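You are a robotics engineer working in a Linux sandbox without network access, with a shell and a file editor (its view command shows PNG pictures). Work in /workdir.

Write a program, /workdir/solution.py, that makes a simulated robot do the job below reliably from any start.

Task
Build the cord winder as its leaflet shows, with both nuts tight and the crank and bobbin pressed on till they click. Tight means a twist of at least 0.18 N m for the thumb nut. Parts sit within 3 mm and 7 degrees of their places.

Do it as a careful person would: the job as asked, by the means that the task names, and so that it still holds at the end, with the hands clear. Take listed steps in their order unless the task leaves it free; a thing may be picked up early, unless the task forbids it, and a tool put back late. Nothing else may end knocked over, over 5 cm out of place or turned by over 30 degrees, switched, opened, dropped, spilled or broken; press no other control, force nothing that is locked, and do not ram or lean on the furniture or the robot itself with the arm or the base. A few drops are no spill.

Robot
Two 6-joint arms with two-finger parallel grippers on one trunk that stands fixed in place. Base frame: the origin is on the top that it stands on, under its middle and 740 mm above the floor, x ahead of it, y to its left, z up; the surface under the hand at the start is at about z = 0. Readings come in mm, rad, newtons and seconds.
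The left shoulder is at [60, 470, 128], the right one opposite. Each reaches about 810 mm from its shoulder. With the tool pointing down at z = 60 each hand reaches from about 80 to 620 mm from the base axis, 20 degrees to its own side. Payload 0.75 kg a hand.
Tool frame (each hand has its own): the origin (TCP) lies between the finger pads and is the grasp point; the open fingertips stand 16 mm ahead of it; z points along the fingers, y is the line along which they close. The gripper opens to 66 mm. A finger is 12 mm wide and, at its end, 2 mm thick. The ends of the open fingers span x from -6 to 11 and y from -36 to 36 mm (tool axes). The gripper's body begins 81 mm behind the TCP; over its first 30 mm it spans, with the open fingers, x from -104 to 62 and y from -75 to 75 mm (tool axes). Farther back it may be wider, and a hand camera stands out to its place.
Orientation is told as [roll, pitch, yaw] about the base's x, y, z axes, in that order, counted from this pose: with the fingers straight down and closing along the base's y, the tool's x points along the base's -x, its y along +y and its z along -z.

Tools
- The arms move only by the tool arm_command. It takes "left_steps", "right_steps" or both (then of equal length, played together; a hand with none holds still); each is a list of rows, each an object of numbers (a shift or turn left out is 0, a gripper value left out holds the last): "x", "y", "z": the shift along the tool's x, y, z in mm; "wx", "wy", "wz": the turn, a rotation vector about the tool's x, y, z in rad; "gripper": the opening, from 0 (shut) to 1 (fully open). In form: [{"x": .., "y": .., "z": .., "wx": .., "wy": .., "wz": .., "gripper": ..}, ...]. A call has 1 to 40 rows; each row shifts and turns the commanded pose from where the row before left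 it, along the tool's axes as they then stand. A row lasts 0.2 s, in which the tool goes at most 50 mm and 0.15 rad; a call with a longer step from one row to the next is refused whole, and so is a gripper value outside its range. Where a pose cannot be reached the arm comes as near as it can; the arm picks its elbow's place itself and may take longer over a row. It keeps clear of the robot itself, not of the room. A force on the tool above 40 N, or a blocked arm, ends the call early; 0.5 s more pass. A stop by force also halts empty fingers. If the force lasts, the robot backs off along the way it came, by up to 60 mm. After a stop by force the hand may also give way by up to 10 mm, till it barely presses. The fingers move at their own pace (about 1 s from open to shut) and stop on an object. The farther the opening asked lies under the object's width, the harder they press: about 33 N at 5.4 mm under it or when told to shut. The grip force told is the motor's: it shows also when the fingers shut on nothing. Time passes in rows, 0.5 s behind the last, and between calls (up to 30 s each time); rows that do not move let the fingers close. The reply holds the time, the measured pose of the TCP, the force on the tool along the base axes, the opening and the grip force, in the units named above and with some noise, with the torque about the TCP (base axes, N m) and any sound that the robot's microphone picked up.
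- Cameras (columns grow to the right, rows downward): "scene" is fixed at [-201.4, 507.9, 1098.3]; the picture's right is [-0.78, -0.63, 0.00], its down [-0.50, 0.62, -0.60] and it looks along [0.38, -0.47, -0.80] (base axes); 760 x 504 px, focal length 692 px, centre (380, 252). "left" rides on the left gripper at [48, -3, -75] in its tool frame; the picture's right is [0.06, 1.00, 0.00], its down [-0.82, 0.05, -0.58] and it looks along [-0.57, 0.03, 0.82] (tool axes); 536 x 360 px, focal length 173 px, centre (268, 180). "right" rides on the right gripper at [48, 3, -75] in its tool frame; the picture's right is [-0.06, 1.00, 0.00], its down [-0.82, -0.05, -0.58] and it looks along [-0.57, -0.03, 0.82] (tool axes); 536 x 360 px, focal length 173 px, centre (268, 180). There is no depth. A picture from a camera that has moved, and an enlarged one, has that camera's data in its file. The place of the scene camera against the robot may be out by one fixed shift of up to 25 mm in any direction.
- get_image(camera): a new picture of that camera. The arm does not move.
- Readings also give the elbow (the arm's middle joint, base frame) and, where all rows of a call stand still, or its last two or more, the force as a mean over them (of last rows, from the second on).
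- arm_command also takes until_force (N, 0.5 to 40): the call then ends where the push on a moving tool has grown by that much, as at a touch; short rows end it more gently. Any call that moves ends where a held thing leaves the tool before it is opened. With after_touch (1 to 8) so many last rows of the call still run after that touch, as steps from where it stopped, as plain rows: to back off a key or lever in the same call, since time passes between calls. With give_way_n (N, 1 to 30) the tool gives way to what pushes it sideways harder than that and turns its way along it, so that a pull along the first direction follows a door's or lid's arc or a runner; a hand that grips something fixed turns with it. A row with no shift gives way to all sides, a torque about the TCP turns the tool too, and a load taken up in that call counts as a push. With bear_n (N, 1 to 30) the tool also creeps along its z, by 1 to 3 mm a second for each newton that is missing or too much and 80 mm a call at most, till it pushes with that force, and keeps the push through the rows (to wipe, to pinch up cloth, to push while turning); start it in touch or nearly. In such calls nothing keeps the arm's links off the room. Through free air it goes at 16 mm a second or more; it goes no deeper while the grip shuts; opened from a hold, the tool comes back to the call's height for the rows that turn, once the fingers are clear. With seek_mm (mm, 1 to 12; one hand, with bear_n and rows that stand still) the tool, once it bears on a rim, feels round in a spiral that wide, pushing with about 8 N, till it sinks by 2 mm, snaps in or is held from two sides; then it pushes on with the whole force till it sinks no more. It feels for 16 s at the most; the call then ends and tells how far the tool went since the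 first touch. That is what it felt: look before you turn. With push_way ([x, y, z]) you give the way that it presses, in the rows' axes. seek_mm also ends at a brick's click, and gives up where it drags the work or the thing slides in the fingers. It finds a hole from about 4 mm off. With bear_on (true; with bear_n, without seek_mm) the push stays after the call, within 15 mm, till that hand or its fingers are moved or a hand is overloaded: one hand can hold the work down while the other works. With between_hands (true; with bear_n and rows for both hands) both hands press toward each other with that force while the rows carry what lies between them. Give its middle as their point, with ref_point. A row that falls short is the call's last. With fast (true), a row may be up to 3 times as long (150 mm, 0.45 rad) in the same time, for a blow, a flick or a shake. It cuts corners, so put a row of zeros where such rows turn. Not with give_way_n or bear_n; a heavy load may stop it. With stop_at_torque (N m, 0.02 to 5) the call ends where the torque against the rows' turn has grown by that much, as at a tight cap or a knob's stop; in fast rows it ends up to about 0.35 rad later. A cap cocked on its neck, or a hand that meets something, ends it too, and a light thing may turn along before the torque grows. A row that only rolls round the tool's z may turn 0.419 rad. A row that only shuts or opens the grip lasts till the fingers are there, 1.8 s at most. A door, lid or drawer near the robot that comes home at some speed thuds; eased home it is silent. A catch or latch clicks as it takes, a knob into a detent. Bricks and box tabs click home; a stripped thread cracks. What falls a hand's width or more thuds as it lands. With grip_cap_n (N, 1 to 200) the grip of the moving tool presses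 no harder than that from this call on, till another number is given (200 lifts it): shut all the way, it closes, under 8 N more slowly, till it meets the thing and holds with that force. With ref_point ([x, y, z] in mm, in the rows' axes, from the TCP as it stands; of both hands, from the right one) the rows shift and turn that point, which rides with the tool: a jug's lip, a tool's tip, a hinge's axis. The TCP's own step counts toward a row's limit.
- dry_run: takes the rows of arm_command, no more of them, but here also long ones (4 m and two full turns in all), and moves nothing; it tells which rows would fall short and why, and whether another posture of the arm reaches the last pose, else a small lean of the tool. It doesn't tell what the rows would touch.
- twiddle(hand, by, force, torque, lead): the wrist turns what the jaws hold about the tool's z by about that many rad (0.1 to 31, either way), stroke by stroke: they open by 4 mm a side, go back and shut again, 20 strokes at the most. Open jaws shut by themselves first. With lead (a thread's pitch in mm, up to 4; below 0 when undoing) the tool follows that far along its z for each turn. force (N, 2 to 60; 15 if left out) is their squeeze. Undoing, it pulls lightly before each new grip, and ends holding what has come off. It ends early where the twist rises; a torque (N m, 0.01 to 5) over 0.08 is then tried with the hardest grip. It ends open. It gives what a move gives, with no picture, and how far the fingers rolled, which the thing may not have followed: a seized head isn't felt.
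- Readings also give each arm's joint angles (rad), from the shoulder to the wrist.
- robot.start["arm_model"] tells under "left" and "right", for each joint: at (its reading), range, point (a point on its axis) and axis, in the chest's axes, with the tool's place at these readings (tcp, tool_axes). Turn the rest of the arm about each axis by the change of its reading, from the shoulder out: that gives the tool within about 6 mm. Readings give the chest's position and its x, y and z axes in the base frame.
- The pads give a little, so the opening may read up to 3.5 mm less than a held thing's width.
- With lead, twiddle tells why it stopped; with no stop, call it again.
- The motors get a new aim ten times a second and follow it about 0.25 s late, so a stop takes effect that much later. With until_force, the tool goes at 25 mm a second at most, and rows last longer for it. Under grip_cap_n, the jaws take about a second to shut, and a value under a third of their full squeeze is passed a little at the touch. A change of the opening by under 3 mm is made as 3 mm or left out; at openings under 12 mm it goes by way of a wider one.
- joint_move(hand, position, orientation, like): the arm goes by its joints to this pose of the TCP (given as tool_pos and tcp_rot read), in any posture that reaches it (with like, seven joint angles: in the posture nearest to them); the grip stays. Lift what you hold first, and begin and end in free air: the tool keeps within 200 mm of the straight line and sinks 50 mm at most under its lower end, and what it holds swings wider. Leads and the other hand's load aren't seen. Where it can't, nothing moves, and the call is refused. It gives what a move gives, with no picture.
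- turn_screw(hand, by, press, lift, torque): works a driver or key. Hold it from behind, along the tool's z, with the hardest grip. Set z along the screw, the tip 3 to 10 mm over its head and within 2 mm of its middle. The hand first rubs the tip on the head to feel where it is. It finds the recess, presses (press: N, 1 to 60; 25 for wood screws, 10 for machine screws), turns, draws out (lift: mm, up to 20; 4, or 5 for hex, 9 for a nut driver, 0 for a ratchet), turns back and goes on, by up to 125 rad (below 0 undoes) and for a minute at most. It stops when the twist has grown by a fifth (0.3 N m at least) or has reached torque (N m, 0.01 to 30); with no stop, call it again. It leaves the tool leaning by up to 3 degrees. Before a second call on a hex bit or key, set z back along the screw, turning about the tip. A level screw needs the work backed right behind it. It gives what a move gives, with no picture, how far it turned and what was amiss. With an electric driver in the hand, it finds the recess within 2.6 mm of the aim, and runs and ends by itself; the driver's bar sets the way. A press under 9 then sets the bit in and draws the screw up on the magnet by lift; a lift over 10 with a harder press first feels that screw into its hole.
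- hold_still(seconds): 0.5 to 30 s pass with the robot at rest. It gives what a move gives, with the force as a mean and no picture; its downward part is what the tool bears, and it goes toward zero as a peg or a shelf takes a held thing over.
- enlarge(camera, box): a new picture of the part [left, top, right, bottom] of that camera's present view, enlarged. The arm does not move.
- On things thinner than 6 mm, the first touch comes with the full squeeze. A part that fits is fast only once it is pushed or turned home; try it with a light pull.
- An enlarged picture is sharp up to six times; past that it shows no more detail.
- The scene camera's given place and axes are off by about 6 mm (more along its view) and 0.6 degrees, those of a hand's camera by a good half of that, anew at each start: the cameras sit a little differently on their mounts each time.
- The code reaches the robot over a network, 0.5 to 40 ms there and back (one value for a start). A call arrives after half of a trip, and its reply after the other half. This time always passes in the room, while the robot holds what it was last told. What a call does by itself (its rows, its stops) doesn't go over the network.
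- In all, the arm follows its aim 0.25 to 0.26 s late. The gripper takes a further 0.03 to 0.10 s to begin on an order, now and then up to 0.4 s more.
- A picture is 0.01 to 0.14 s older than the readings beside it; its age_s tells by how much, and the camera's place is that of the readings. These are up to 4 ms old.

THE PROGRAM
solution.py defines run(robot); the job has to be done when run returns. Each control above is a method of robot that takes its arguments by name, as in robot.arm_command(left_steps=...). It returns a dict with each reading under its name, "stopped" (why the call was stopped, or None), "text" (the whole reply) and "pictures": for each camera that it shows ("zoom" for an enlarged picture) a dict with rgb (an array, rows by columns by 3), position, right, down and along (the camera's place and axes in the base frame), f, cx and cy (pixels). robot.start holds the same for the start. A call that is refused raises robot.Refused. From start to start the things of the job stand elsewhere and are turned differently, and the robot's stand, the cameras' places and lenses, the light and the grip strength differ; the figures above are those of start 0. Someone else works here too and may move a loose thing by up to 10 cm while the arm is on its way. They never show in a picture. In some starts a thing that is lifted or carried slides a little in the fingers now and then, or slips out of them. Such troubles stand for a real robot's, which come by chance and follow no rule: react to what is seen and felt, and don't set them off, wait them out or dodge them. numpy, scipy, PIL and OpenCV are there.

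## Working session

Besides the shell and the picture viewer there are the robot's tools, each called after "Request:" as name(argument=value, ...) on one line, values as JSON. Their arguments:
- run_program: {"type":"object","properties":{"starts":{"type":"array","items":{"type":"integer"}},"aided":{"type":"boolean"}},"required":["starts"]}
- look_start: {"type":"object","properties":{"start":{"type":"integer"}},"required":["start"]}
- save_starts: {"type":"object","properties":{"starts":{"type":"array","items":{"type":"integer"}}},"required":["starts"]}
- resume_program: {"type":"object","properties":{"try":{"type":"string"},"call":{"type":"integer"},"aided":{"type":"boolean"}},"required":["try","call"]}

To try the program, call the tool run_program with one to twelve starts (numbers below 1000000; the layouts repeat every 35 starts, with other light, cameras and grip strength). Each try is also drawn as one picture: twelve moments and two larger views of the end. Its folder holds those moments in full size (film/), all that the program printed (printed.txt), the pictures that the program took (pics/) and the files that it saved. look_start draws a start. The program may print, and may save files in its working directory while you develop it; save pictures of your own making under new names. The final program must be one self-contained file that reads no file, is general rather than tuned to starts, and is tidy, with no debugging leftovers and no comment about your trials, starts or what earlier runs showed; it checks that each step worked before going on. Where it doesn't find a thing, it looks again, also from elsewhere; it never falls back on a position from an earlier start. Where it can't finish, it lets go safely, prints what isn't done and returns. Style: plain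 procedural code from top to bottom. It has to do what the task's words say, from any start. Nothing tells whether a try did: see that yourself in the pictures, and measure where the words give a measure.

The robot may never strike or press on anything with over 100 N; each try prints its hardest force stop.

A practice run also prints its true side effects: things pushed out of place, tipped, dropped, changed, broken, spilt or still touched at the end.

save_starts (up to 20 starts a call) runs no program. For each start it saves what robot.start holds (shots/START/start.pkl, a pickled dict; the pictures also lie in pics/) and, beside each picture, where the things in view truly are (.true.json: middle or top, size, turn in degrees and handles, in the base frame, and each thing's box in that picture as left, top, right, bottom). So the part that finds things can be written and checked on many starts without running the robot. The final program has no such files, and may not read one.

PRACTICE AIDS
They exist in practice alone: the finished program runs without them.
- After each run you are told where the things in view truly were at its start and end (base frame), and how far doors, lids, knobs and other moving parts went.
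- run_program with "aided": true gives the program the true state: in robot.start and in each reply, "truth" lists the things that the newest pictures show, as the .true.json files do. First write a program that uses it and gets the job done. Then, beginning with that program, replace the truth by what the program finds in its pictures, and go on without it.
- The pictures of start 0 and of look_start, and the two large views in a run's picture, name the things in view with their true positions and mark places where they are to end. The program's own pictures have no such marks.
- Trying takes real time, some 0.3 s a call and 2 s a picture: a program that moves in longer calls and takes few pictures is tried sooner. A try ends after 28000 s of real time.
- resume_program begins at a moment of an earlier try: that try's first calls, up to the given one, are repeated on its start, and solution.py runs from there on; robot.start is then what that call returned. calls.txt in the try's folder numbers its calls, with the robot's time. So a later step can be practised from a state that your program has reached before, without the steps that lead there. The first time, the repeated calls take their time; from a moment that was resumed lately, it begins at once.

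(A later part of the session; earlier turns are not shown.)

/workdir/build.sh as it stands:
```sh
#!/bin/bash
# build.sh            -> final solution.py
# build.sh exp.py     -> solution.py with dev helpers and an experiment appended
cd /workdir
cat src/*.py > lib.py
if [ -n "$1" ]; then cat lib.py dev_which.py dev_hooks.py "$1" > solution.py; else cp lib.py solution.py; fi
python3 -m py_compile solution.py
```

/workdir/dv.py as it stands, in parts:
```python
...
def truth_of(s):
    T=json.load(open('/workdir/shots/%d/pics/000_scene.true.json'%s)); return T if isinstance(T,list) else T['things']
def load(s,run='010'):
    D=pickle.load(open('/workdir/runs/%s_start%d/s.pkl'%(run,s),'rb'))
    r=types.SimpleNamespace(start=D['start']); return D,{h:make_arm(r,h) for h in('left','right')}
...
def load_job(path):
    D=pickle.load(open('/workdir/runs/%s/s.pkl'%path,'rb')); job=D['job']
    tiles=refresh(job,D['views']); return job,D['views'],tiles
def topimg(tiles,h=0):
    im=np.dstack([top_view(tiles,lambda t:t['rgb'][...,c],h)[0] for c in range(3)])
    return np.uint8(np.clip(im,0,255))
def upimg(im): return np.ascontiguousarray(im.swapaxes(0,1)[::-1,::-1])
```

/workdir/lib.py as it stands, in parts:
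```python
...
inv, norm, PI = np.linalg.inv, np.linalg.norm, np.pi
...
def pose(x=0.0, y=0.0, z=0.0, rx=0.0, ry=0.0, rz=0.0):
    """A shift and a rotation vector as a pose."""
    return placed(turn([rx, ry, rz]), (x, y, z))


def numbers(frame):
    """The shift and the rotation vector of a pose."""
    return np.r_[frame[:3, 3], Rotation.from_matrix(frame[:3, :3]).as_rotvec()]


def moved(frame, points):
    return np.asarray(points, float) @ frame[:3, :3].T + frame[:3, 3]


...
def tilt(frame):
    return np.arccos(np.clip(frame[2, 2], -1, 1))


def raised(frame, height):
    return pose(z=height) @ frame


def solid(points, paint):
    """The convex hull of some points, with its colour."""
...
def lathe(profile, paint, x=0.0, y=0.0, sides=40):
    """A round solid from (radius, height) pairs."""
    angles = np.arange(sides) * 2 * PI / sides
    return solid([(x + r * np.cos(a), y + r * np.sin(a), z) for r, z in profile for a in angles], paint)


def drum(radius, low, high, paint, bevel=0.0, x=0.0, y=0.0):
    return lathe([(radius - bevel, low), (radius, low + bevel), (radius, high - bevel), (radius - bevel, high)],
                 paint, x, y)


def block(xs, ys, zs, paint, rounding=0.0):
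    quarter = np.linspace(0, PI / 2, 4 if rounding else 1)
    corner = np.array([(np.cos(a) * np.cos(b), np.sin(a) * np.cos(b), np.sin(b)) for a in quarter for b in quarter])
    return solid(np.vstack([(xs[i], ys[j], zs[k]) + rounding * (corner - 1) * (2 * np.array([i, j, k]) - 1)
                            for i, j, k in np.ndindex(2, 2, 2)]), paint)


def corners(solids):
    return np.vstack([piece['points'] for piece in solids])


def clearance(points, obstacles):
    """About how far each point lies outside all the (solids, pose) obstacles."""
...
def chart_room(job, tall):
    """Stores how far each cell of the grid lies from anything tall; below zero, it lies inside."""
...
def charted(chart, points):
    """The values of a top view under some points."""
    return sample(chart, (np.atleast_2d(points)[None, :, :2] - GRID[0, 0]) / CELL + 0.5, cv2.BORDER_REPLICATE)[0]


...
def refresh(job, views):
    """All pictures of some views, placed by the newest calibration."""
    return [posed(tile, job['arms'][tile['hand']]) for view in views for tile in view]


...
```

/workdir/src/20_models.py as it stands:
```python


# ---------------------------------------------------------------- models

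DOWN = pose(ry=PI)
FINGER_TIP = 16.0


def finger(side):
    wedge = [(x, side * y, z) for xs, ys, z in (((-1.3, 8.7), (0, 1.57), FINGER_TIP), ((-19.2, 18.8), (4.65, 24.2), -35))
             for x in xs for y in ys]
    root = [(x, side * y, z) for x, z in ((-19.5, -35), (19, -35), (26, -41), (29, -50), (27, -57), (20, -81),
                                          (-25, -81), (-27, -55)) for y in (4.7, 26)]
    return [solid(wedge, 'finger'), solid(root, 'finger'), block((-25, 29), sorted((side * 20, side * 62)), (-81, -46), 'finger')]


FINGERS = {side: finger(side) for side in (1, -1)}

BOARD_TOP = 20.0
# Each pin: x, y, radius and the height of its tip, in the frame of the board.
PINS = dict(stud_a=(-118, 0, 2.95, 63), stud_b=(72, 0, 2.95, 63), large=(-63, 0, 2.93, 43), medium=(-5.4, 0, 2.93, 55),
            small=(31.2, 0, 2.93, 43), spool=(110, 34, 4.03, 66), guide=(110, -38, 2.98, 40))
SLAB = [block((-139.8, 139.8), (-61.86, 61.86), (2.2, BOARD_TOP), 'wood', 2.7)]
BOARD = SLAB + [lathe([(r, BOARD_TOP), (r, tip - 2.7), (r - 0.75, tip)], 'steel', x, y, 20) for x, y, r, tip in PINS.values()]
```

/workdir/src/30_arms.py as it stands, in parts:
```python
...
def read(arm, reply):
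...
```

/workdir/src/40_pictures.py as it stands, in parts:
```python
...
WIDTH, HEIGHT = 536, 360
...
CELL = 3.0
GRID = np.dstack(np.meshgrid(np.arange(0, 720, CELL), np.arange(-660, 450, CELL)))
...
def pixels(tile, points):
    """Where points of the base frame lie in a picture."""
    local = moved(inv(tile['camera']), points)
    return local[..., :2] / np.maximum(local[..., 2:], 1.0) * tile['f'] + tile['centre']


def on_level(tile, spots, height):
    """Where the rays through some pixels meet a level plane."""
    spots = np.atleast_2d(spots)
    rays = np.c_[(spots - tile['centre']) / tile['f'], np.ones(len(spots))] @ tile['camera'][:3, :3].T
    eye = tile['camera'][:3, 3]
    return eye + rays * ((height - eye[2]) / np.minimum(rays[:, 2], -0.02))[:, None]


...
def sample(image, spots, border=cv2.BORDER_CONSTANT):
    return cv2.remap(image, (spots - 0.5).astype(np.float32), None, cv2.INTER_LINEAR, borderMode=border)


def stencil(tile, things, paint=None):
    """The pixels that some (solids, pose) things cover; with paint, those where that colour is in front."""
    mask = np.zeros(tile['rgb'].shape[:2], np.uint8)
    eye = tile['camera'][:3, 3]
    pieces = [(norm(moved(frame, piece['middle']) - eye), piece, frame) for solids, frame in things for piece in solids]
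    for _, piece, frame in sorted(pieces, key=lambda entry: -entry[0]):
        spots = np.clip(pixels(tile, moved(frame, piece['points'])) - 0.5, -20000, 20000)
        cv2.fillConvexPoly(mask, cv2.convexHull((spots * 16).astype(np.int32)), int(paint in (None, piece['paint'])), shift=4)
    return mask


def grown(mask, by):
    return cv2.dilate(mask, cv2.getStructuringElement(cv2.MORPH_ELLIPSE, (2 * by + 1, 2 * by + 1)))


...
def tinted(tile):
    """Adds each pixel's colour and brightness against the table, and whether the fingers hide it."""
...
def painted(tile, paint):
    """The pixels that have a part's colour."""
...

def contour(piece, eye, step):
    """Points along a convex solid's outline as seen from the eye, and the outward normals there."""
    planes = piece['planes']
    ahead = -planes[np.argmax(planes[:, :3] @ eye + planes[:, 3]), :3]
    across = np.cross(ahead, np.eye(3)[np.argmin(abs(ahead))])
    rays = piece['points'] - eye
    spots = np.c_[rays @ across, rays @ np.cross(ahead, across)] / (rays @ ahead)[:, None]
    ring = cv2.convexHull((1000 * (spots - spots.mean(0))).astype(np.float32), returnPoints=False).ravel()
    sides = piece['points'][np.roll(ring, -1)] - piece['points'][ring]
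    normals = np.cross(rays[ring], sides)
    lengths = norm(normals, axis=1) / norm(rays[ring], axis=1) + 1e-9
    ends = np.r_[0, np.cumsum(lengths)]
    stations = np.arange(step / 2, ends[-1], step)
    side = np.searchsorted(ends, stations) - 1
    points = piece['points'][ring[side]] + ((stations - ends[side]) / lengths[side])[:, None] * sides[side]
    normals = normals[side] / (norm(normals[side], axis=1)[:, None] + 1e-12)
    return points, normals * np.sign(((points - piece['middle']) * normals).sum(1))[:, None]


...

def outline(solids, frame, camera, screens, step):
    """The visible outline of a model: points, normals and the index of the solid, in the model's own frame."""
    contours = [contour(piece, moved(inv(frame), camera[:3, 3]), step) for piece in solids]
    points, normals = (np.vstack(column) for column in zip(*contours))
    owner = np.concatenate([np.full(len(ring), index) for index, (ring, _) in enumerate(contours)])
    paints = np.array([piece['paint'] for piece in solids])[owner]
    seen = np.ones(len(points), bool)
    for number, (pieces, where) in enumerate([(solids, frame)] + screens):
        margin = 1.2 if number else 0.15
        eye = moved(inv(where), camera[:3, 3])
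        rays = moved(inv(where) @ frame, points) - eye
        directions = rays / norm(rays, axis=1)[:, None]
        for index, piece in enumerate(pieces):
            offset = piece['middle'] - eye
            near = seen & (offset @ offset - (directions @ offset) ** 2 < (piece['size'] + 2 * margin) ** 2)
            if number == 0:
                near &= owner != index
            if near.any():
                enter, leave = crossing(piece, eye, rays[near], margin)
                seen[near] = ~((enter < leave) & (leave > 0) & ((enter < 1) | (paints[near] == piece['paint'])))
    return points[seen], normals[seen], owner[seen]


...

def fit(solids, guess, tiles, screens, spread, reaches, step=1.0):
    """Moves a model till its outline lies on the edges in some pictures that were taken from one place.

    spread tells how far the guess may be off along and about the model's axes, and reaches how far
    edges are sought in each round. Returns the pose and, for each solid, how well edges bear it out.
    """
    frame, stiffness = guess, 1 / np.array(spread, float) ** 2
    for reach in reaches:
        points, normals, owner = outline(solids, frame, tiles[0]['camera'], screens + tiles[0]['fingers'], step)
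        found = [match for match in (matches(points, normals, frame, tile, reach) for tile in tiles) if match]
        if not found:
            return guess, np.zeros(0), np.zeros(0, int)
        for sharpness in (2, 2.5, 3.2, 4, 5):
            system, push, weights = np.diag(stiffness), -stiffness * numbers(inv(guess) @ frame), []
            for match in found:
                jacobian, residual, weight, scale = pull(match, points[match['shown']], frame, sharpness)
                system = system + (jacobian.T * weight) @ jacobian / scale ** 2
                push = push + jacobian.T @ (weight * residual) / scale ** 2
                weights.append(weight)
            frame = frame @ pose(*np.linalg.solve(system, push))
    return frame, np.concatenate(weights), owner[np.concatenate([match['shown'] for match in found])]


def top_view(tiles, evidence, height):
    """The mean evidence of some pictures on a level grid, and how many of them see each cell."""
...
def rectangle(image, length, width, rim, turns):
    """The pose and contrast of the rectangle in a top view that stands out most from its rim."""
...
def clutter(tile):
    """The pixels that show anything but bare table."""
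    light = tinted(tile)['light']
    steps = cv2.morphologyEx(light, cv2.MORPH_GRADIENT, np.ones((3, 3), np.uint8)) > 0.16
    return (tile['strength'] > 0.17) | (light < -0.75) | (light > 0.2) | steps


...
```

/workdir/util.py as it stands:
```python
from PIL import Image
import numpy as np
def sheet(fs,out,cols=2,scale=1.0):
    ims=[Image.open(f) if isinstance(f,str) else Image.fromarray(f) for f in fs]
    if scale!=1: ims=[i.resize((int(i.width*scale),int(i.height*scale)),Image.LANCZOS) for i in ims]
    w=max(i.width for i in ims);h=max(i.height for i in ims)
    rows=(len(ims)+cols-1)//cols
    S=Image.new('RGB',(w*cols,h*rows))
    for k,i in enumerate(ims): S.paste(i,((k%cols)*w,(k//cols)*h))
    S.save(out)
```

View /workdir/pics/a.png

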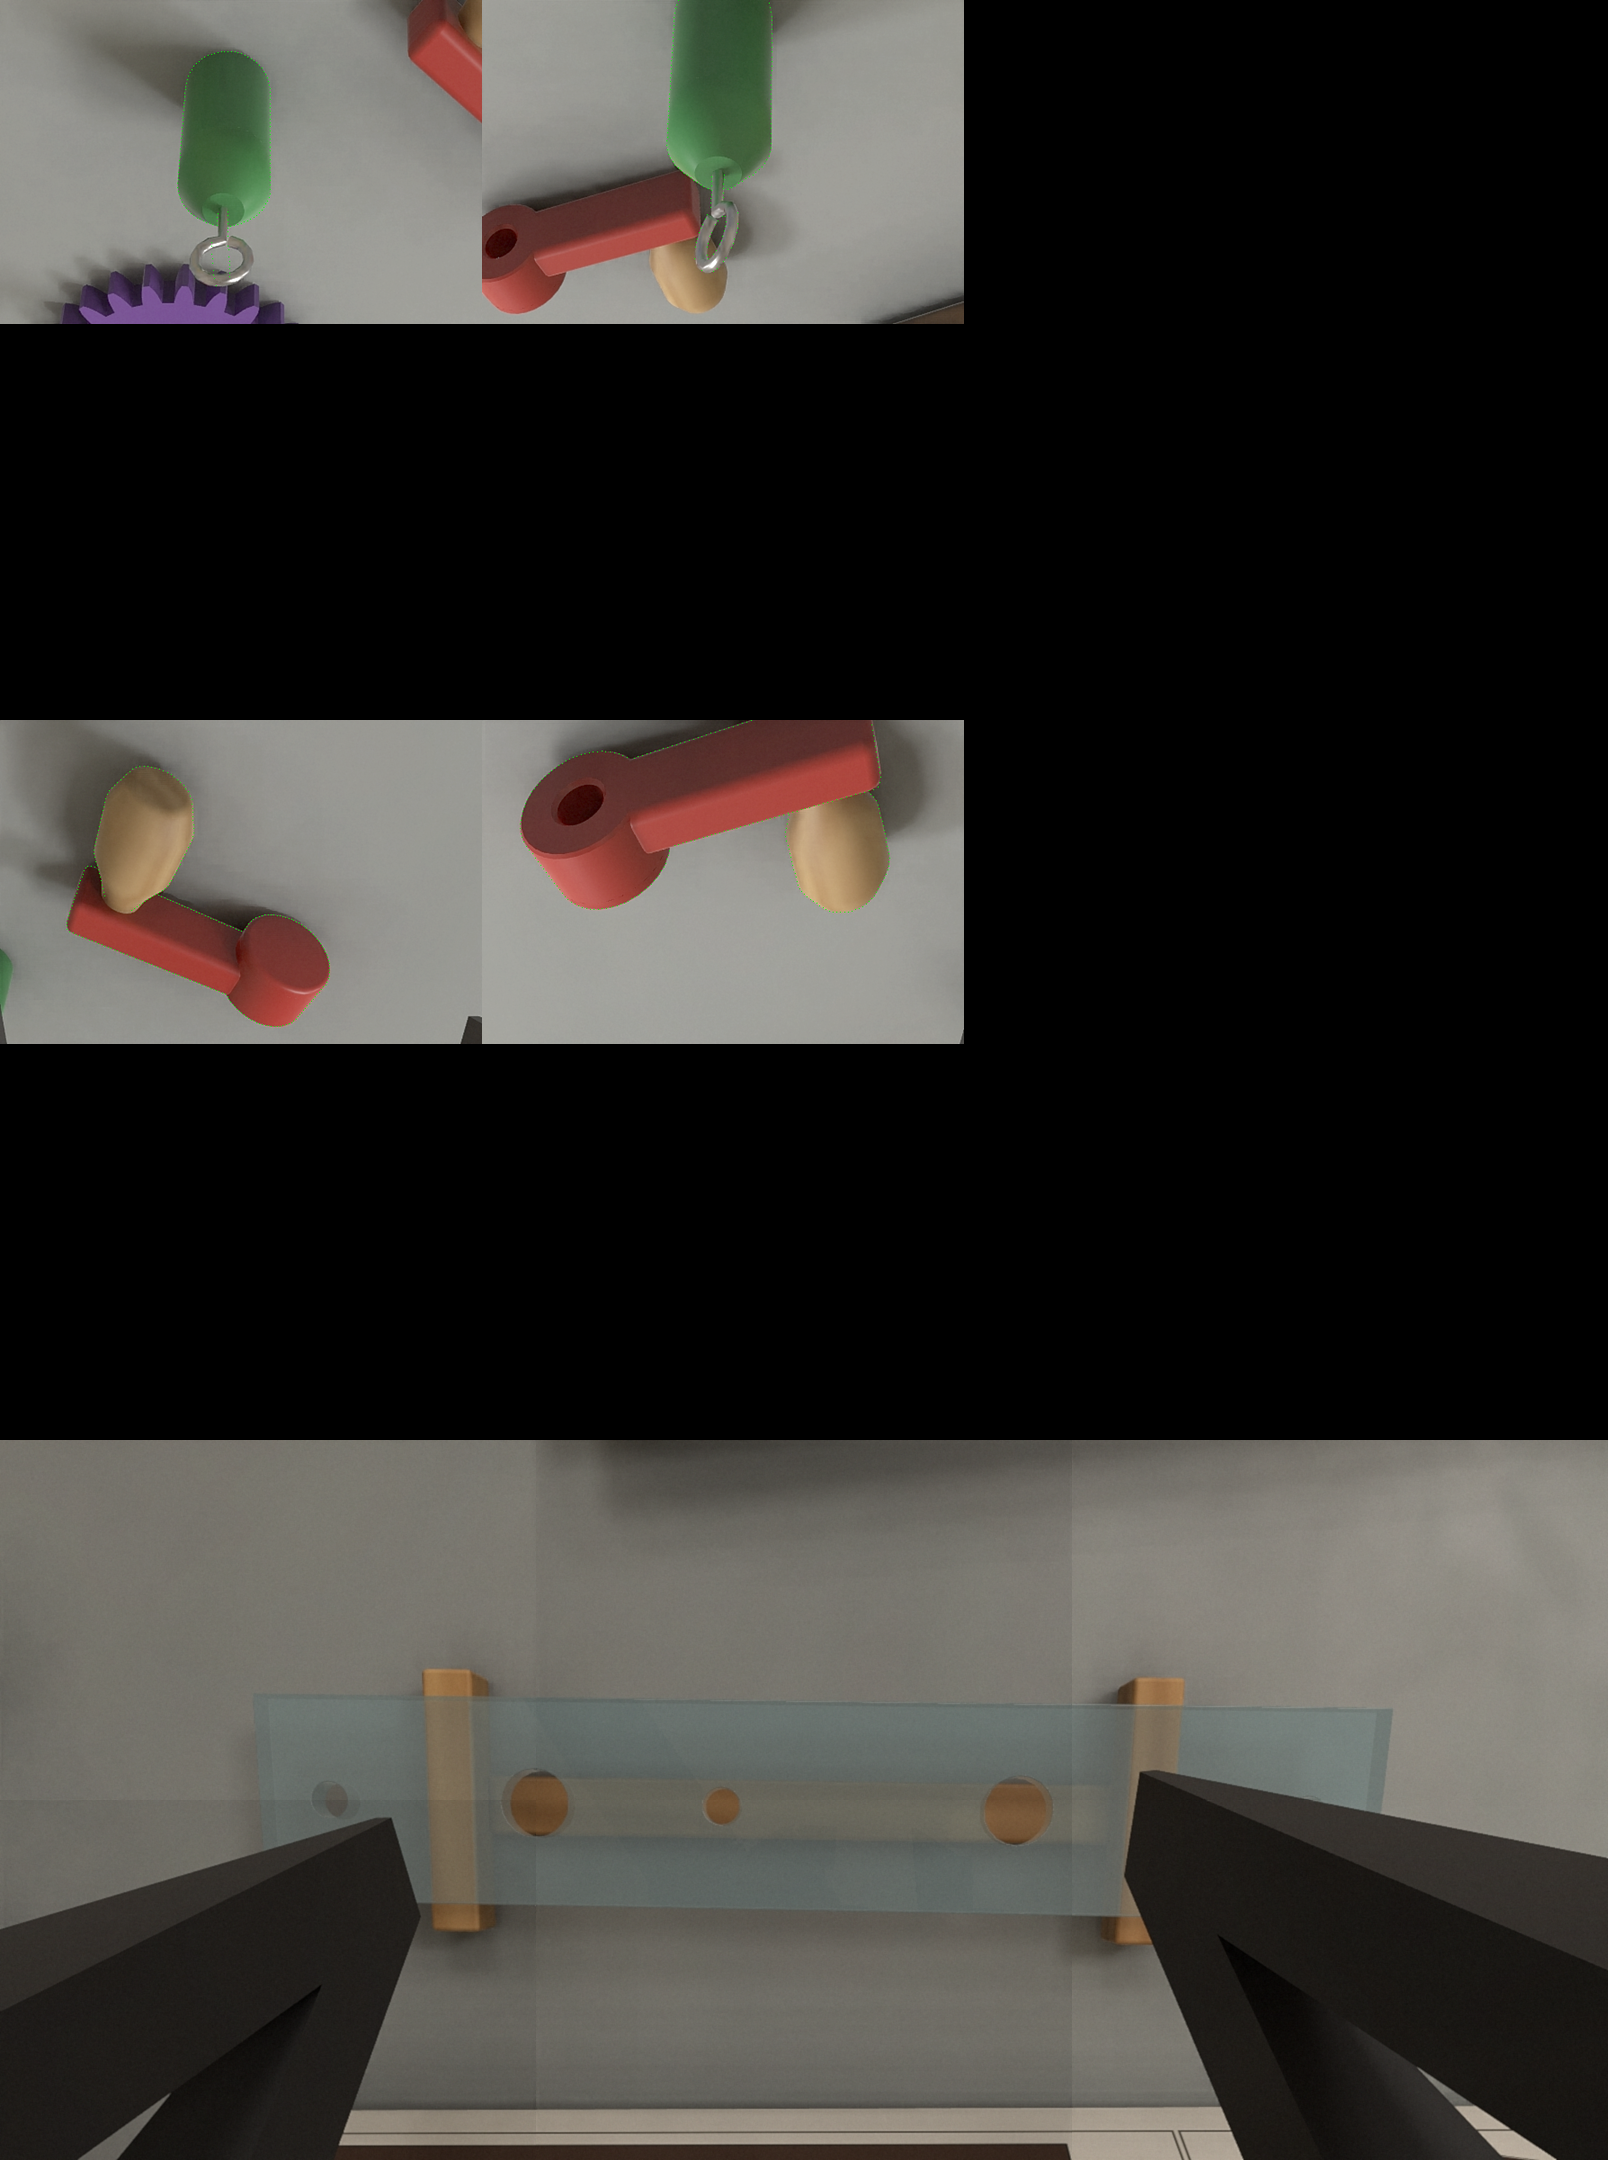

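```bash
cd /workdir && cat >> src/20_models.py <<'EOF'
PALM = [block((-104, 64), (-75, 75), (-150, -81), 'finger'), block((25, 72), (-25, 25), (-110, -62), 'finger'),
        block((-55, 55), (-50, 50), (-240, -150), 'finger')]


def gear(teeth, flank, paint):
    """A toothed wheel with its hub; flank holds (radius, half width) pairs of a tooth, from its root out."""
    tooth = np.array([(r, side * w, z) for r, w in flank for side in (1, -1) for z in (0, 8)])
    return ([solid(moved(pose(rz=2 * PI * k / teeth), tooth), paint) for k in range(teeth)]
            + [drum(flank[0][0] + 1, 0, 8, paint), drum(9, 7, 17, paint, 0.5)])


def shaft(shoulder, tip):
    return [lathe([(6, 16), (6, shoulder - 0.5), (5.5, shoulder)], 'steel', sides=24),
            lathe([(4, shoulder - 1), (4, tip - 1.7), (3.1, tip)], 'steel', sides=24)]


def eyelet(radius, wire, height):
    return [solid([((radius + wire * np.cos(b)) * np.cos(a), wire * np.sin(b), height + (radius + wire * np.cos(b)) * np.sin(a))
                   for a in np.linspace(k, k + 1, 3) * PI / 6 for b in np.arange(8) * PI / 4], 'steel') for k in range(12)]


# Each kind of part, standing on its own origin with its bore along z:
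#   paints: the colours that it is found by;  period: the turn about z after which it looks the same, 0 if round;
#   width, hold, bite: where the fingers close on it, and how far their tips reach past that height;
#   rolls: the turns about x at which it can also lie;  lying: the width and the point to take it by then.
KINDS = dict(
    bush=dict(solids=[drum(9.03, 0, 8, 'white', 0.5)], paints=['white'], period=0, width=18, hold=4.8, bite=3.5,
              rolls=[90], lying=(18, 0, 4)),
    pillar=dict(solids=[drum(8, 0, 26, 'black', 0.4)], paints=['black'], period=0, width=16, hold=19, bite=7,
                rolls=[90], lying=(16, 0, 17)),
    large=dict(solids=gear(24, [(31.5, 2.87), (34.5, 2.34), (36.5, 1.85), (38.72, 0.78)], 'purple') + shaft(41.2, 53),
               paints=['purple'], period=2 * PI / 24, width=18, hold=13.5, bite=3.8, rolls=[128], lying=(12, 0, 28)),
    medium=dict(solids=gear(14, [(16.4, 2.13), (19.9, 2.21), (21.7, 1.79), (23.7, 0.8)], 'yellow'),
                paints=['yellow'], period=2 * PI / 14, width=18, hold=13.5, bite=3.8, rolls=[90, 148, 180], lying=(46, 0, 4)),
    small=dict(solids=gear(10, [(10.4, 2.02), (14.06, 2.12), (15.8, 1.62), (17.7, 0.8)], 'teal') + shaft(26, 55),
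               paints=['teal'], period=2 * PI / 10, width=18, hold=13.5, bite=3.8, rolls=[106], lying=(12, 0, 22)),
    cover=dict(solids=[block((-109, 109), (-20, 20), (0, 6), 'glass')], paints=[], period=2 * PI, width=40, hold=3, bite=7,
               rolls=[], lying=None),
    nut=dict(solids=[drum(12.85, 3.6, 13, 'brass', 0.6), drum(8, 0, 4.5, 'brass')], paints=['brass'], period=0, width=26,
             hold=8.5, bite=4.5, rolls=[90, 180], lying=(26, 0, 8.5)),
    bobbin=dict(solids=[drum(19, 0, 3, 'blue', 0.5), drum(19, 27, 30, 'blue', 0.5), drum(9, 1, 29, 'blue')],
                paints=['blue'], period=0, width=38, hold=28.5, bite=8, rolls=[90], lying=(38, 0, 28.5)),
    crank=dict(solids=[drum(11, 0, 13.6, 'red', 0.5), block((5, 47), (-6.85, 6.85), (0, 8.2), 'red', 1.2),
                       lathe([(2.7, 7.3), (8.05, 19.1), (8.5, 30.4), (6.2, 35.8)], 'pale', 38.1)],
               paints=['red', 'pale'], period=2 * PI, width=22, hold=7, bite=5, rolls=[90, -90], lying=(16.5, 38.1, 25)),
    guide=dict(solids=[lathe([(8.4, 0), (9, 0.6), (9, 30.1), (4, 36)], 'green'), drum(1, 35, 44, 'steel')] + eyelet(5, 1, 49.1),
               paints=['green'], period=PI, width=18, hold=22, bite=7, rolls=[90], lying=(18, 0, 22)),
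    spool=dict(solids=[drum(21, 0, 3.9, 'pale', 0.4), drum(21, 46.1, 50, 'pale', 0.4), drum(19, 3.9, 46.1, 'pink')],
               paints=['pale', 'pink'], period=0, width=42, hold=48, bite=9, rolls=[90], lying=(38, 0, 30)))
COVER_HOLES = (-39.9, 17.7, 54.2)


def step(name, kind, pin, height, entry=None, yaw=None):
    """A part's seat in the frame of the board, and the height at which the part meets its pin."""
    x, y, _, tip = PINS.get(pin, (-23, 0, 0, 0))
    return dict(name=name, kind=kind, seat=pose(x, y, height, rz=yaw or 0), entry=entry or tip, keyed=yaw is not None)


STEPS = [step('bush for the large gear', 'bush', 'large', 20), step('bush for the medium gear', 'bush', 'medium', 20),
         step('bush for the small gear', 'bush', 'small', 20),
         step('large gear', 'large', 'large', 28), step('medium gear', 'medium', 'medium', 28),
         step('small gear', 'small', 'small', 28),
         step('first pillar', 'pillar', 'stud_a', 20), step('second pillar', 'pillar', 'stud_b', 20),
         step('cover', 'cover', None, 46, 83, 0),
         step('first thumb nut', 'nut', 'stud_a', 52), step('second thumb nut', 'nut', 'stud_b', 52),
         step('bobbin', 'bobbin', 'small', 54, 83), step('crank', 'crank', 'large', 69.2, 81, 0),
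         step('cord guide', 'guide', 'guide', 20, yaw=PI / 2), step('cord spool', 'spool', 'spool', 20)]
EOF
python3 - <<'EOF'
p='/workdir/src/40_pictures.py'; s=open(p).read()
s=s.replace('''def stencil(tile, things, paint=None):
    """The pixels that some (solids, pose) things cover; with paint, those where that colour is in front."""''','''def stencil(tile, things, paints=None):
    """The pixels that some (solids, pose) things cover; with paints, those where one of these colours is in front."""''')
s=s.replace('''        cv2.fillConvexPoly(mask, cv2.convexHull((spots * 16).astype(np.int32)), int(paint in (None, piece['paint'])), shift=4)''',
'''        wanted = paints is None or piece['paint'] in paints
        if wanted or piece['paint'] != 'glass':
            cv2.fillConvexPoly(mask, cv2.convexHull((spots * 16).astype(np.int32)), int(wanted), shift=4)''')
s=s.replace("""            if near.any():
                enter, leave""","""            if near.any() and piece['paint'] != 'glass':
                enter, leave""")
s=s.replace('''def fit(solids, guess, tiles, screens, spread, reaches, step=1.0):
    """Moves a model till its outline lies on the edges in some pictures that were taken from one place.

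    spread tells how far the guess may be off along and about the model's axes, and reaches how far
    edges are sought in each round. Returns the pose and, for each solid, how well edges bear it out.
    """
    frame, stiffness = guess, 1 / np.array(spread, float) ** 2
''','''def fit(solids, guess, tiles, screens, spread, reaches, step=1.0, about=None):
    """Moves a model till its outline lies on the edges in some pictures that were taken from one place.

    spread tells how far the guess may be off along and about the axes of the pose about (else the model's
    own), and reaches how far edges are sought in each round. Returns the pose, how well an edge bears
    out each point of the outline, and the solid that each point belongs to.
    """
    link = np.eye(4) if about is None else inv(about) @ guess
    link = np.block([[link[:3, :3], np.cross(link[:3, 3], link[:3, :3], axisb=0).T], [np.zeros((3, 3)), link[:3, :3]]])
    frame, stiffness = guess, (link.T / np.array(spread, float) ** 2) @ link
''')
s=s.replace("system, push, weights = np.diag(stiffness), -stiffness * numbers(inv(guess) @ frame), []","system, push, weights = stiffness, -stiffness @ numbers(inv(guess) @ frame), []")
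s=s.replace("step=1.0, about","spacing=1.0, about").replace("screens + tiles[0]['fingers'], step)","screens + tiles[0]['fingers'], spacing)")
s=s.replace("def contour(piece, eye, step)","def contour(piece, eye, spacing)").replace("np.arange(step / 2, ends[-1], step)","np.arange(spacing / 2, ends[-1], spacing)")
s=s.replace("def outline(solids, frame, camera, screens, step)","def outline(solids, frame, camera, screens, spacing)").replace("camera[:3, 3]), step) for piece","camera[:3, 3]), spacing) for piece")
open(p,'w').write(s)
p='/workdir/src/20_models.py'; s=open(p).read()
s=s.replace("def step(","def build_step(").replace(" step('"," build_step('").replace("[step('","[build_step('")
a=s.index("STEPS = [")
s=s[:a]+'''STEPS = [build_step(*row) for row in (
    ('bush for the large gear', 'bush', 'large', 20), ('bush for the medium gear', 'bush', 'medium', 20),
    ('bush for the small gear', 'bush', 'small', 20),
    ('large gear', 'large', 'large', 28), ('medium gear', 'medium', 'medium', 28), ('small gear', 'small', 'small', 28),
    ('first pillar', 'pillar', 'stud_a', 20), ('second pillar', 'pillar', 'stud_b', 20),
    ('cover', 'cover', None, 46, 83, 0),
    ('first thumb nut', 'nut', 'stud_a', 52), ('second thumb nut', 'nut', 'stud_b', 52),
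    ('bobbin', 'bobbin', 'small', 54, 83), ('crank', 'crank', 'large', 69.2, 81, 0),
    ('cord guide', 'guide', 'guide', 20, None, PI / 2), ('cord spool', 'spool', 'spool', 20))]
'''
open(p,'w').write(s)
EOF
cat > src/55_finding.py <<'EOF'


# ---------------------------------------------------------------- finding the parts

def assembled(job):
    """The parts that are on the board already, as (solids, pose) things."""
    return [(KINDS[done['kind']]['solids'], job['board'] @ done['seat']) for done in job['built']]


def thing(part):
    return KINDS[part['kind']]['solids'], part['pose']


def middle(part):
    """The middle of a part's box, in the base frame."""
    points = corners(KINDS[part['kind']]['solids'])
    return moved(part['pose'], (points.min(0) + points.max(0)) / 2)


def support_under(job, point):
    return BOARD_TOP if (abs(moved(inv(job['board']), point)[:2]) < (140, 62)).all() else 0.0


def resting_poses(kind):
    """The ways in which a part can rest on a level top, with its middle over the origin."""
    points = corners(kind['solids'])
    for roll in [0] + kind['rolls']:
        for yaw in np.arange(24 if roll % 180 or kind['period'] > PI else 1) * PI / 12:
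            frame = pose(rz=yaw) @ pose(rx=np.radians(roll))
            centre = moved(frame, (points.min(0) + points.max(0)) / 2)
            yield pose(-centre[0], -centre[1], -moved(frame, points)[:, 2].min()) @ frame


def coloured(job, tile, kind):
    """The pixels that have a part's colours and don't belong to what is built."""
    if 'taken' not in tile:
        tile['taken'] = tinted(tile)['hidden'] | (grown(stencil(tile, assembled(job)), int(tile['f'] / 120)) > 0)
    mask = np.max([painted(tile, paint) for paint in kind['paints']], axis=0) * ~tile['taken']
    return cv2.morphologyEx(mask, cv2.MORPH_OPEN, np.ones((2, 2), np.uint8))


def centroid(mask):
    sums = cv2.moments(mask, True)
    return np.array([sums['m10'], sums['m01']]) / max(sums['m00'], 1) + 0.5


def laid_on(job, tile, kind, blob):
    """The resting poses of a part, shifted onto a blob, with their overlaps; the best first."""
    results, spot = [], centroid(blob)
    for frame in resting_poses(kind):
        height = moved(frame, corners(kind['solids']))[:, 2].max() / 2
        floor = support_under(job, on_level(tile, spot, BOARD_TOP + height)[0])
        aim = on_level(tile, spot, floor + height)[0]
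        frame = pose(aim[0], aim[1], floor) @ frame
        for last in (False, True):
            shape = stencil(tile, [(kind['solids'], frame)], kind['paints']) * ~tile['taken']
            if shape.any() and not last:
                frame = pose(*(aim - on_level(tile, centroid(shape), aim[2])[0])) @ frame
        results.append((np.count_nonzero(shape & blob) / np.count_nonzero(shape | blob), frame))
        ratio = np.count_nonzero(blob) / max(np.count_nonzero(shape), 1)
        if len(results) == 1 and (not 0.3 < ratio < 2.8 or results[0][0] > 0.82):
            break
    return sorted(results, key=lambda result: -result[0] - 0.04 * (tilt(result[1]) < 0.1))


def agreement(kind, frame, tiles, masks):
    """How well all the pictures that show a place agree with a part's lying there."""
    both = either = 0.0
    for tile, mask in zip(tiles, masks):
        spot, distance = pixels(tile, frame[:3, 3]), norm(frame[:3, 3] - tile['camera'][:3, 3])
        if (abs(spot - (WIDTH / 2, HEIGHT / 2)) < (WIDTH, HEIGHT)).all() and distance < 480:
            shape = stencil(tile, [(kind['solids'], frame)], kind['paints']) * ~tile['taken']
            near = mask * grown(shape, int(6 * tile['f'] / distance))
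            both, either = both + np.count_nonzero(shape & near), either + np.count_nonzero(shape | near)
    return both / (either + 40)


def spot_parts(job, name, tiles):
    """Rough sightings of parts of one kind in some pictures, the surest first."""
    if name == 'cover':
        frame, contrast = rectangle(top_view(tiles, glassy, 16)[0], 218, 40, 15, np.radians(np.arange(0, 180, 2)))
        return [dict(kind=name, pose=raised(frame, 12), score=0.4 + contrast, others=[])] * int(contrast > 0.12)
    kind, found = KINDS[name], []
    masks = [coloured(job, tile, kind) for tile in tiles]
    for tile, mask in zip(tiles, masks):
        count, labels, stats, spots = cv2.connectedComponentsWithStats(grown(mask, max(1, int(tile['f'] / 200))))
        for index in range(1, count):
            point = on_level(tile, spots[index], 15)[0]
            distance = norm(point - tile['camera'][:3, 3])
            if (100 < stats[index, 4] * (distance / tile['f']) ** 2 < 9000 and distance < 420 and point[0] > 0
                    and charted(job['room'], point)[0] > -10):
                (overlap, frame), *others = laid_on(job, tile, kind, mask * (labels == index))[:4]
                if overlap > 0.45:
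                    found.append(dict(kind=name, pose=frame, score=agreement(kind, frame, tiles, masks),
                                      others=[other for share, other in others if share > overlap - 0.12]))
    return distinct([part for part in found if part['score'] > 0.35])


def distinct(parts):
    """The surest of all sightings that claim the same place."""
    kept = []
    for part in sorted(parts, key=lambda part: -part['score']):
        if all(clearance(middle(a)[None], [thing(b)])[0] > 7 for other in kept for a, b in ((part, other), (other, part))):
            kept.append(part)
    return kept


def fit_part(kind, guess, tiles, screens, spread, reach, about=None):
    """A part's pose from its edges, and how well they bear it out."""
    reaches = [reach / 1.8 ** k for k in range(6) if reach / 1.8 ** k > 0.9] + [0.6]
    frame, support, _ = fit(kind['solids'], guess, tiles, screens, spread, reaches, 0.6, about)
    return frame, support.sum() / (len(support) + 8)


def fit_resting(job, part, tiles, reach, turns=1):
    """The pose of a loose part near its sighting, trying some turns about its axis; and how well edges bear it out."""
    kind = KINDS[part['kind']]
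    screens = [(BOARD, job['board'])] + assembled(job) + [thing(other) for other in job['loose'] if other is not part]
    screens = [(solids, frame) for solids, frame in screens if solids is not BOARD or part['pose'][2, 3] < 15]
    fits = []
    for guess in [part['pose']] + part['others']:
        lean = 0.012 if tilt(guess) < 0.1 else 0.1
        about = pose(*middle(dict(part, pose=guess)))
        for k in range(turns if 0 < kind['period'] <= PI else 1):
            turned = guess @ pose(rz=k * kind['period'] / turns)
            fits.append(fit_part(kind, turned, tiles, screens, [5, 5, 1.5, lean, lean, 0.15], reach, about))
    return max(fits, key=lambda result: result[1])


def cover_way_round(frame, tiles):
    """The cover's pose, turned so that its inner holes lie where the pictures show less tint."""
    def tint(x):
        points = moved(frame, [(x + dx, dy, 3) for dx in (-1, 0, 1) for dy in (-1, 0, 1)])
        values = []
        for tile in tiles:
            spots = pixels(tile, points)[None]
            seen = sample(np.float32(~tinted(tile)['hidden']), spots)[0] > 0.99
            values += list(sample(tile['colour'], spots)[0][seen] @ [-0.93, 0.37])
        return np.mean(values) if values else np.nan
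    contrast = np.nansum([tint(-x) - tint(x) for x in COVER_HOLES])
    return frame @ pose(rz=PI * (contrast < 0)), abs(contrast)


def take_stock(job, views):
    """Finds the loose parts in a survey, and charts everything else that stands on the table."""
    tiles = refresh(job, views)
    wanted = [step['kind'] for step in STEPS[len(job['built']):]]

    def unexplained(parts):
        things = [(BOARD, job['board'])] + assembled(job) + [thing(part) for part in parts]
        return top_view(tiles, lambda tile: clutter(tile) & ~grown(stencil(tile, things), 9).astype(bool), 3)[0] > 0.45

    def bulky(mask, size):
        closed = cv2.morphologyEx(np.uint8(mask), cv2.MORPH_CLOSE, np.ones((5, 5), np.uint8))
        outlines = cv2.findContours(closed, cv2.RETR_CCOMP, cv2.CHAIN_APPROX_SIMPLE)[0]
        for ring in outlines:
            if cv2.contourArea(ring) < (130 / CELL) ** 2:
                cv2.fillPoly(closed, [ring], 1)
        return cv2.morphologyEx(closed, cv2.MORPH_OPEN, np.ones((int(size / CELL) | 1,) * 2, np.uint8)) > 0

    chart_room(job, bulky(unexplained([]), 100))
    job['loose'] = distinct([part for name in dict.fromkeys(wanted) for part in spot_parts(job, name, tiles)])
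    rest = unexplained([part for part in job['loose'] if part['kind'] != 'cover'])
    job['clutter'] = GRID[cv2.morphologyEx(np.uint8(rest), cv2.MORPH_OPEN, np.ones((2, 2), np.uint8)) > 0]
EOF
./build.sh; cat > t19.py <<'EOF'
from dv import *
NAME={'white bush':'bush','large gear':'large','medium gear':'medium','small gear':'small','black pillar':'pillar','gear cover':'cover','cord spool':'spool','cord guide':'guide','thumb nut':'nut','crank':'crank','empty bobbin':'bobbin'}
ims=[]
for s in (2,6,11,14,15):
    if s==2: job,views,_=load_job('012_start2')
    else:
        D,_=load(s); arms,B=pickle.load(open('cal_%d.pkl'%s,'rb')); job=dict(arms=arms,board=B,top=66); views=D['survey']
    job['built']=[]; t0=time.time(); take_stock(job,views); print(s,'%.1fs'%(time.time()-t0))
    tr=[t for t in truth_of(s) if t['name'] in NAME]; row=[]
    for p in job['loose']:
        d=min([norm(middle(p)[:2]-t['centre'][:2]) for t in tr if NAME[t['name']]==p['kind']]+[999])
        row.append('%s %.2f d%.0f%s'%(p['kind'],p['score'],d,' t%.0f'%np.degrees(tilt(p['pose'])) if tilt(p['pose'])>.1 else '')+(str(middle(p).round()) if d>12 else ''))
    print(len(row),'; '.join(row))
    im=topimg(refresh(job,views)); im[job['room']<0,0]=255
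    ij=((job['clutter']-GRID[0,0])/CELL).round().astype(int); im[ij[:,1],ij[:,0],2]=255
    ims.append(upimg(im))
sheet(ims,'pics/a.png',2,1.6)
EOF
python3 t19.py
```

```text
2 6.0s
20 bobbin 0.96 d5; nut 0.90 d3; large 0.82 d6; medium 0.82 d6; spool 0.81 d3; pillar 0.80 d7; crank 0.80 d453[554. 420.  18.]; cover 0.79 d4; nut 0.79 d4; crank 0.77 d6 t90; guide 0.76 d5; small 0.68 d5; crank 0.59 d347[ 332. -187.   38.]; pillar 0.58 d13[ 103. -293.   13.]; bush 0.58 d5; spool 0.53 d298 t90[335.  23.  41.]; bush 0.50 d350 t90[ 302. -612.    9.]; bush 0.46 d1; bush 0.45 d4 t90; small 0.37 d34 t106[431. 183.  11.]
6 3.6s
20 nut 0.90 d1; nut 0.88 d4; spool 0.86 d1; bobbin 0.80 d2; crank 0.79 d7 t90; pillar 0.79 d4; medium 0.76 d9; guide 0.75 d8; cover 0.74 d8; large 0.74 d6; large 0.66 d58 t128[148. 155.  19.]; small 0.65 d7; small 0.63 d126 t106[219. 342.  11.]; pillar 0.62 d3; bush 0.59 d3; bush 0.58 d4 t90; medium 0.52 d223 t90[344. 348.  23.]; bush 0.49 d2 t90; spool 0.49 d265 t90[336.  34.  41.]; pillar 0.46 d130 t90[ 120. -393.    8.]
11 4.4s
23 bobbin 0.95 d7; nut 0.88 d10 t90; spool 0.87 d1; guide 0.82 d12; medium 0.81 d13[599. 140.   8.]; large 0.81 d8; pillar 0.80 d7; pillar 0.77 d449 t90[ 22. -46.   8.]; pillar 0.74 d7; nut 0.73 d5; cover 0.73 d8; crank 0.64 d403[603. 361.  18.]; bush 0.62 d165[ 181. -418.    4.]; bush 0.61 d3 t90; small 0.60 d10; crank 0.55 d18 t90[335.  69.  11.]; bush 0.55 d133 t90[568.  66.   9.]; bush 0.54 d6 t90; bush 0.53 d11 t90; crank 0.40 d269[ 347. -192.   38.]; crank 0.39 d267[ 370. -186.   38.]; spool 0.37 d500[292. -13.  45.]; spool 0.37 d512[350. -10.  45.]
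14 4.3s
20 nut 0.92 d2; nut 0.90 d4; guide 0.89 d6; spool 0.84 d4; pillar 0.82 d5; medium 0.79 d8; large 0.79 d7; small 0.76 d5; bobbin 0.76 d5; cover 0.73 d3; bush 0.71 d611 t90[576. 339.   9.]; pillar 0.65 d4; crank 0.62 d8 t90; bush 0.60 d5 t90; bush 0.59 d2 t90; pillar 0.59 d499 t90[  6. -44.   8.]; bush 0.57 d4; pillar 0.48 d480 t90[ 48. -28.   8.]; crank 0.44 d10 t90; pillar 0.41 d230 t90[ 181. -259.    8.]
15 5.4s
20 bobbin 0.97 d10; nut 0.90 d9; spool 0.88 d11; large 0.83 d9; pillar 0.82 d17 t90[ 592. -425.    8.]; nut 0.81 d8; guide 0.81 d8; crank 0.78 d8 t90; medium 0.76 d10; cover 0.75 d11; small 0.73 d9; crank 0.72 d9 t90; pillar 0.65 d9; bush 0.60 d10; bush 0.55 d8; bush 0.53 d8 t90; pillar 0.47 d722 t90[117. 380.   8.]; spool 0.38 d521 t90[306.   7.  41.]; pillar 0.37 d405 t90[55. -0.  8.]; spool 0.36 d503 t90[362.  -3.  21.]
```

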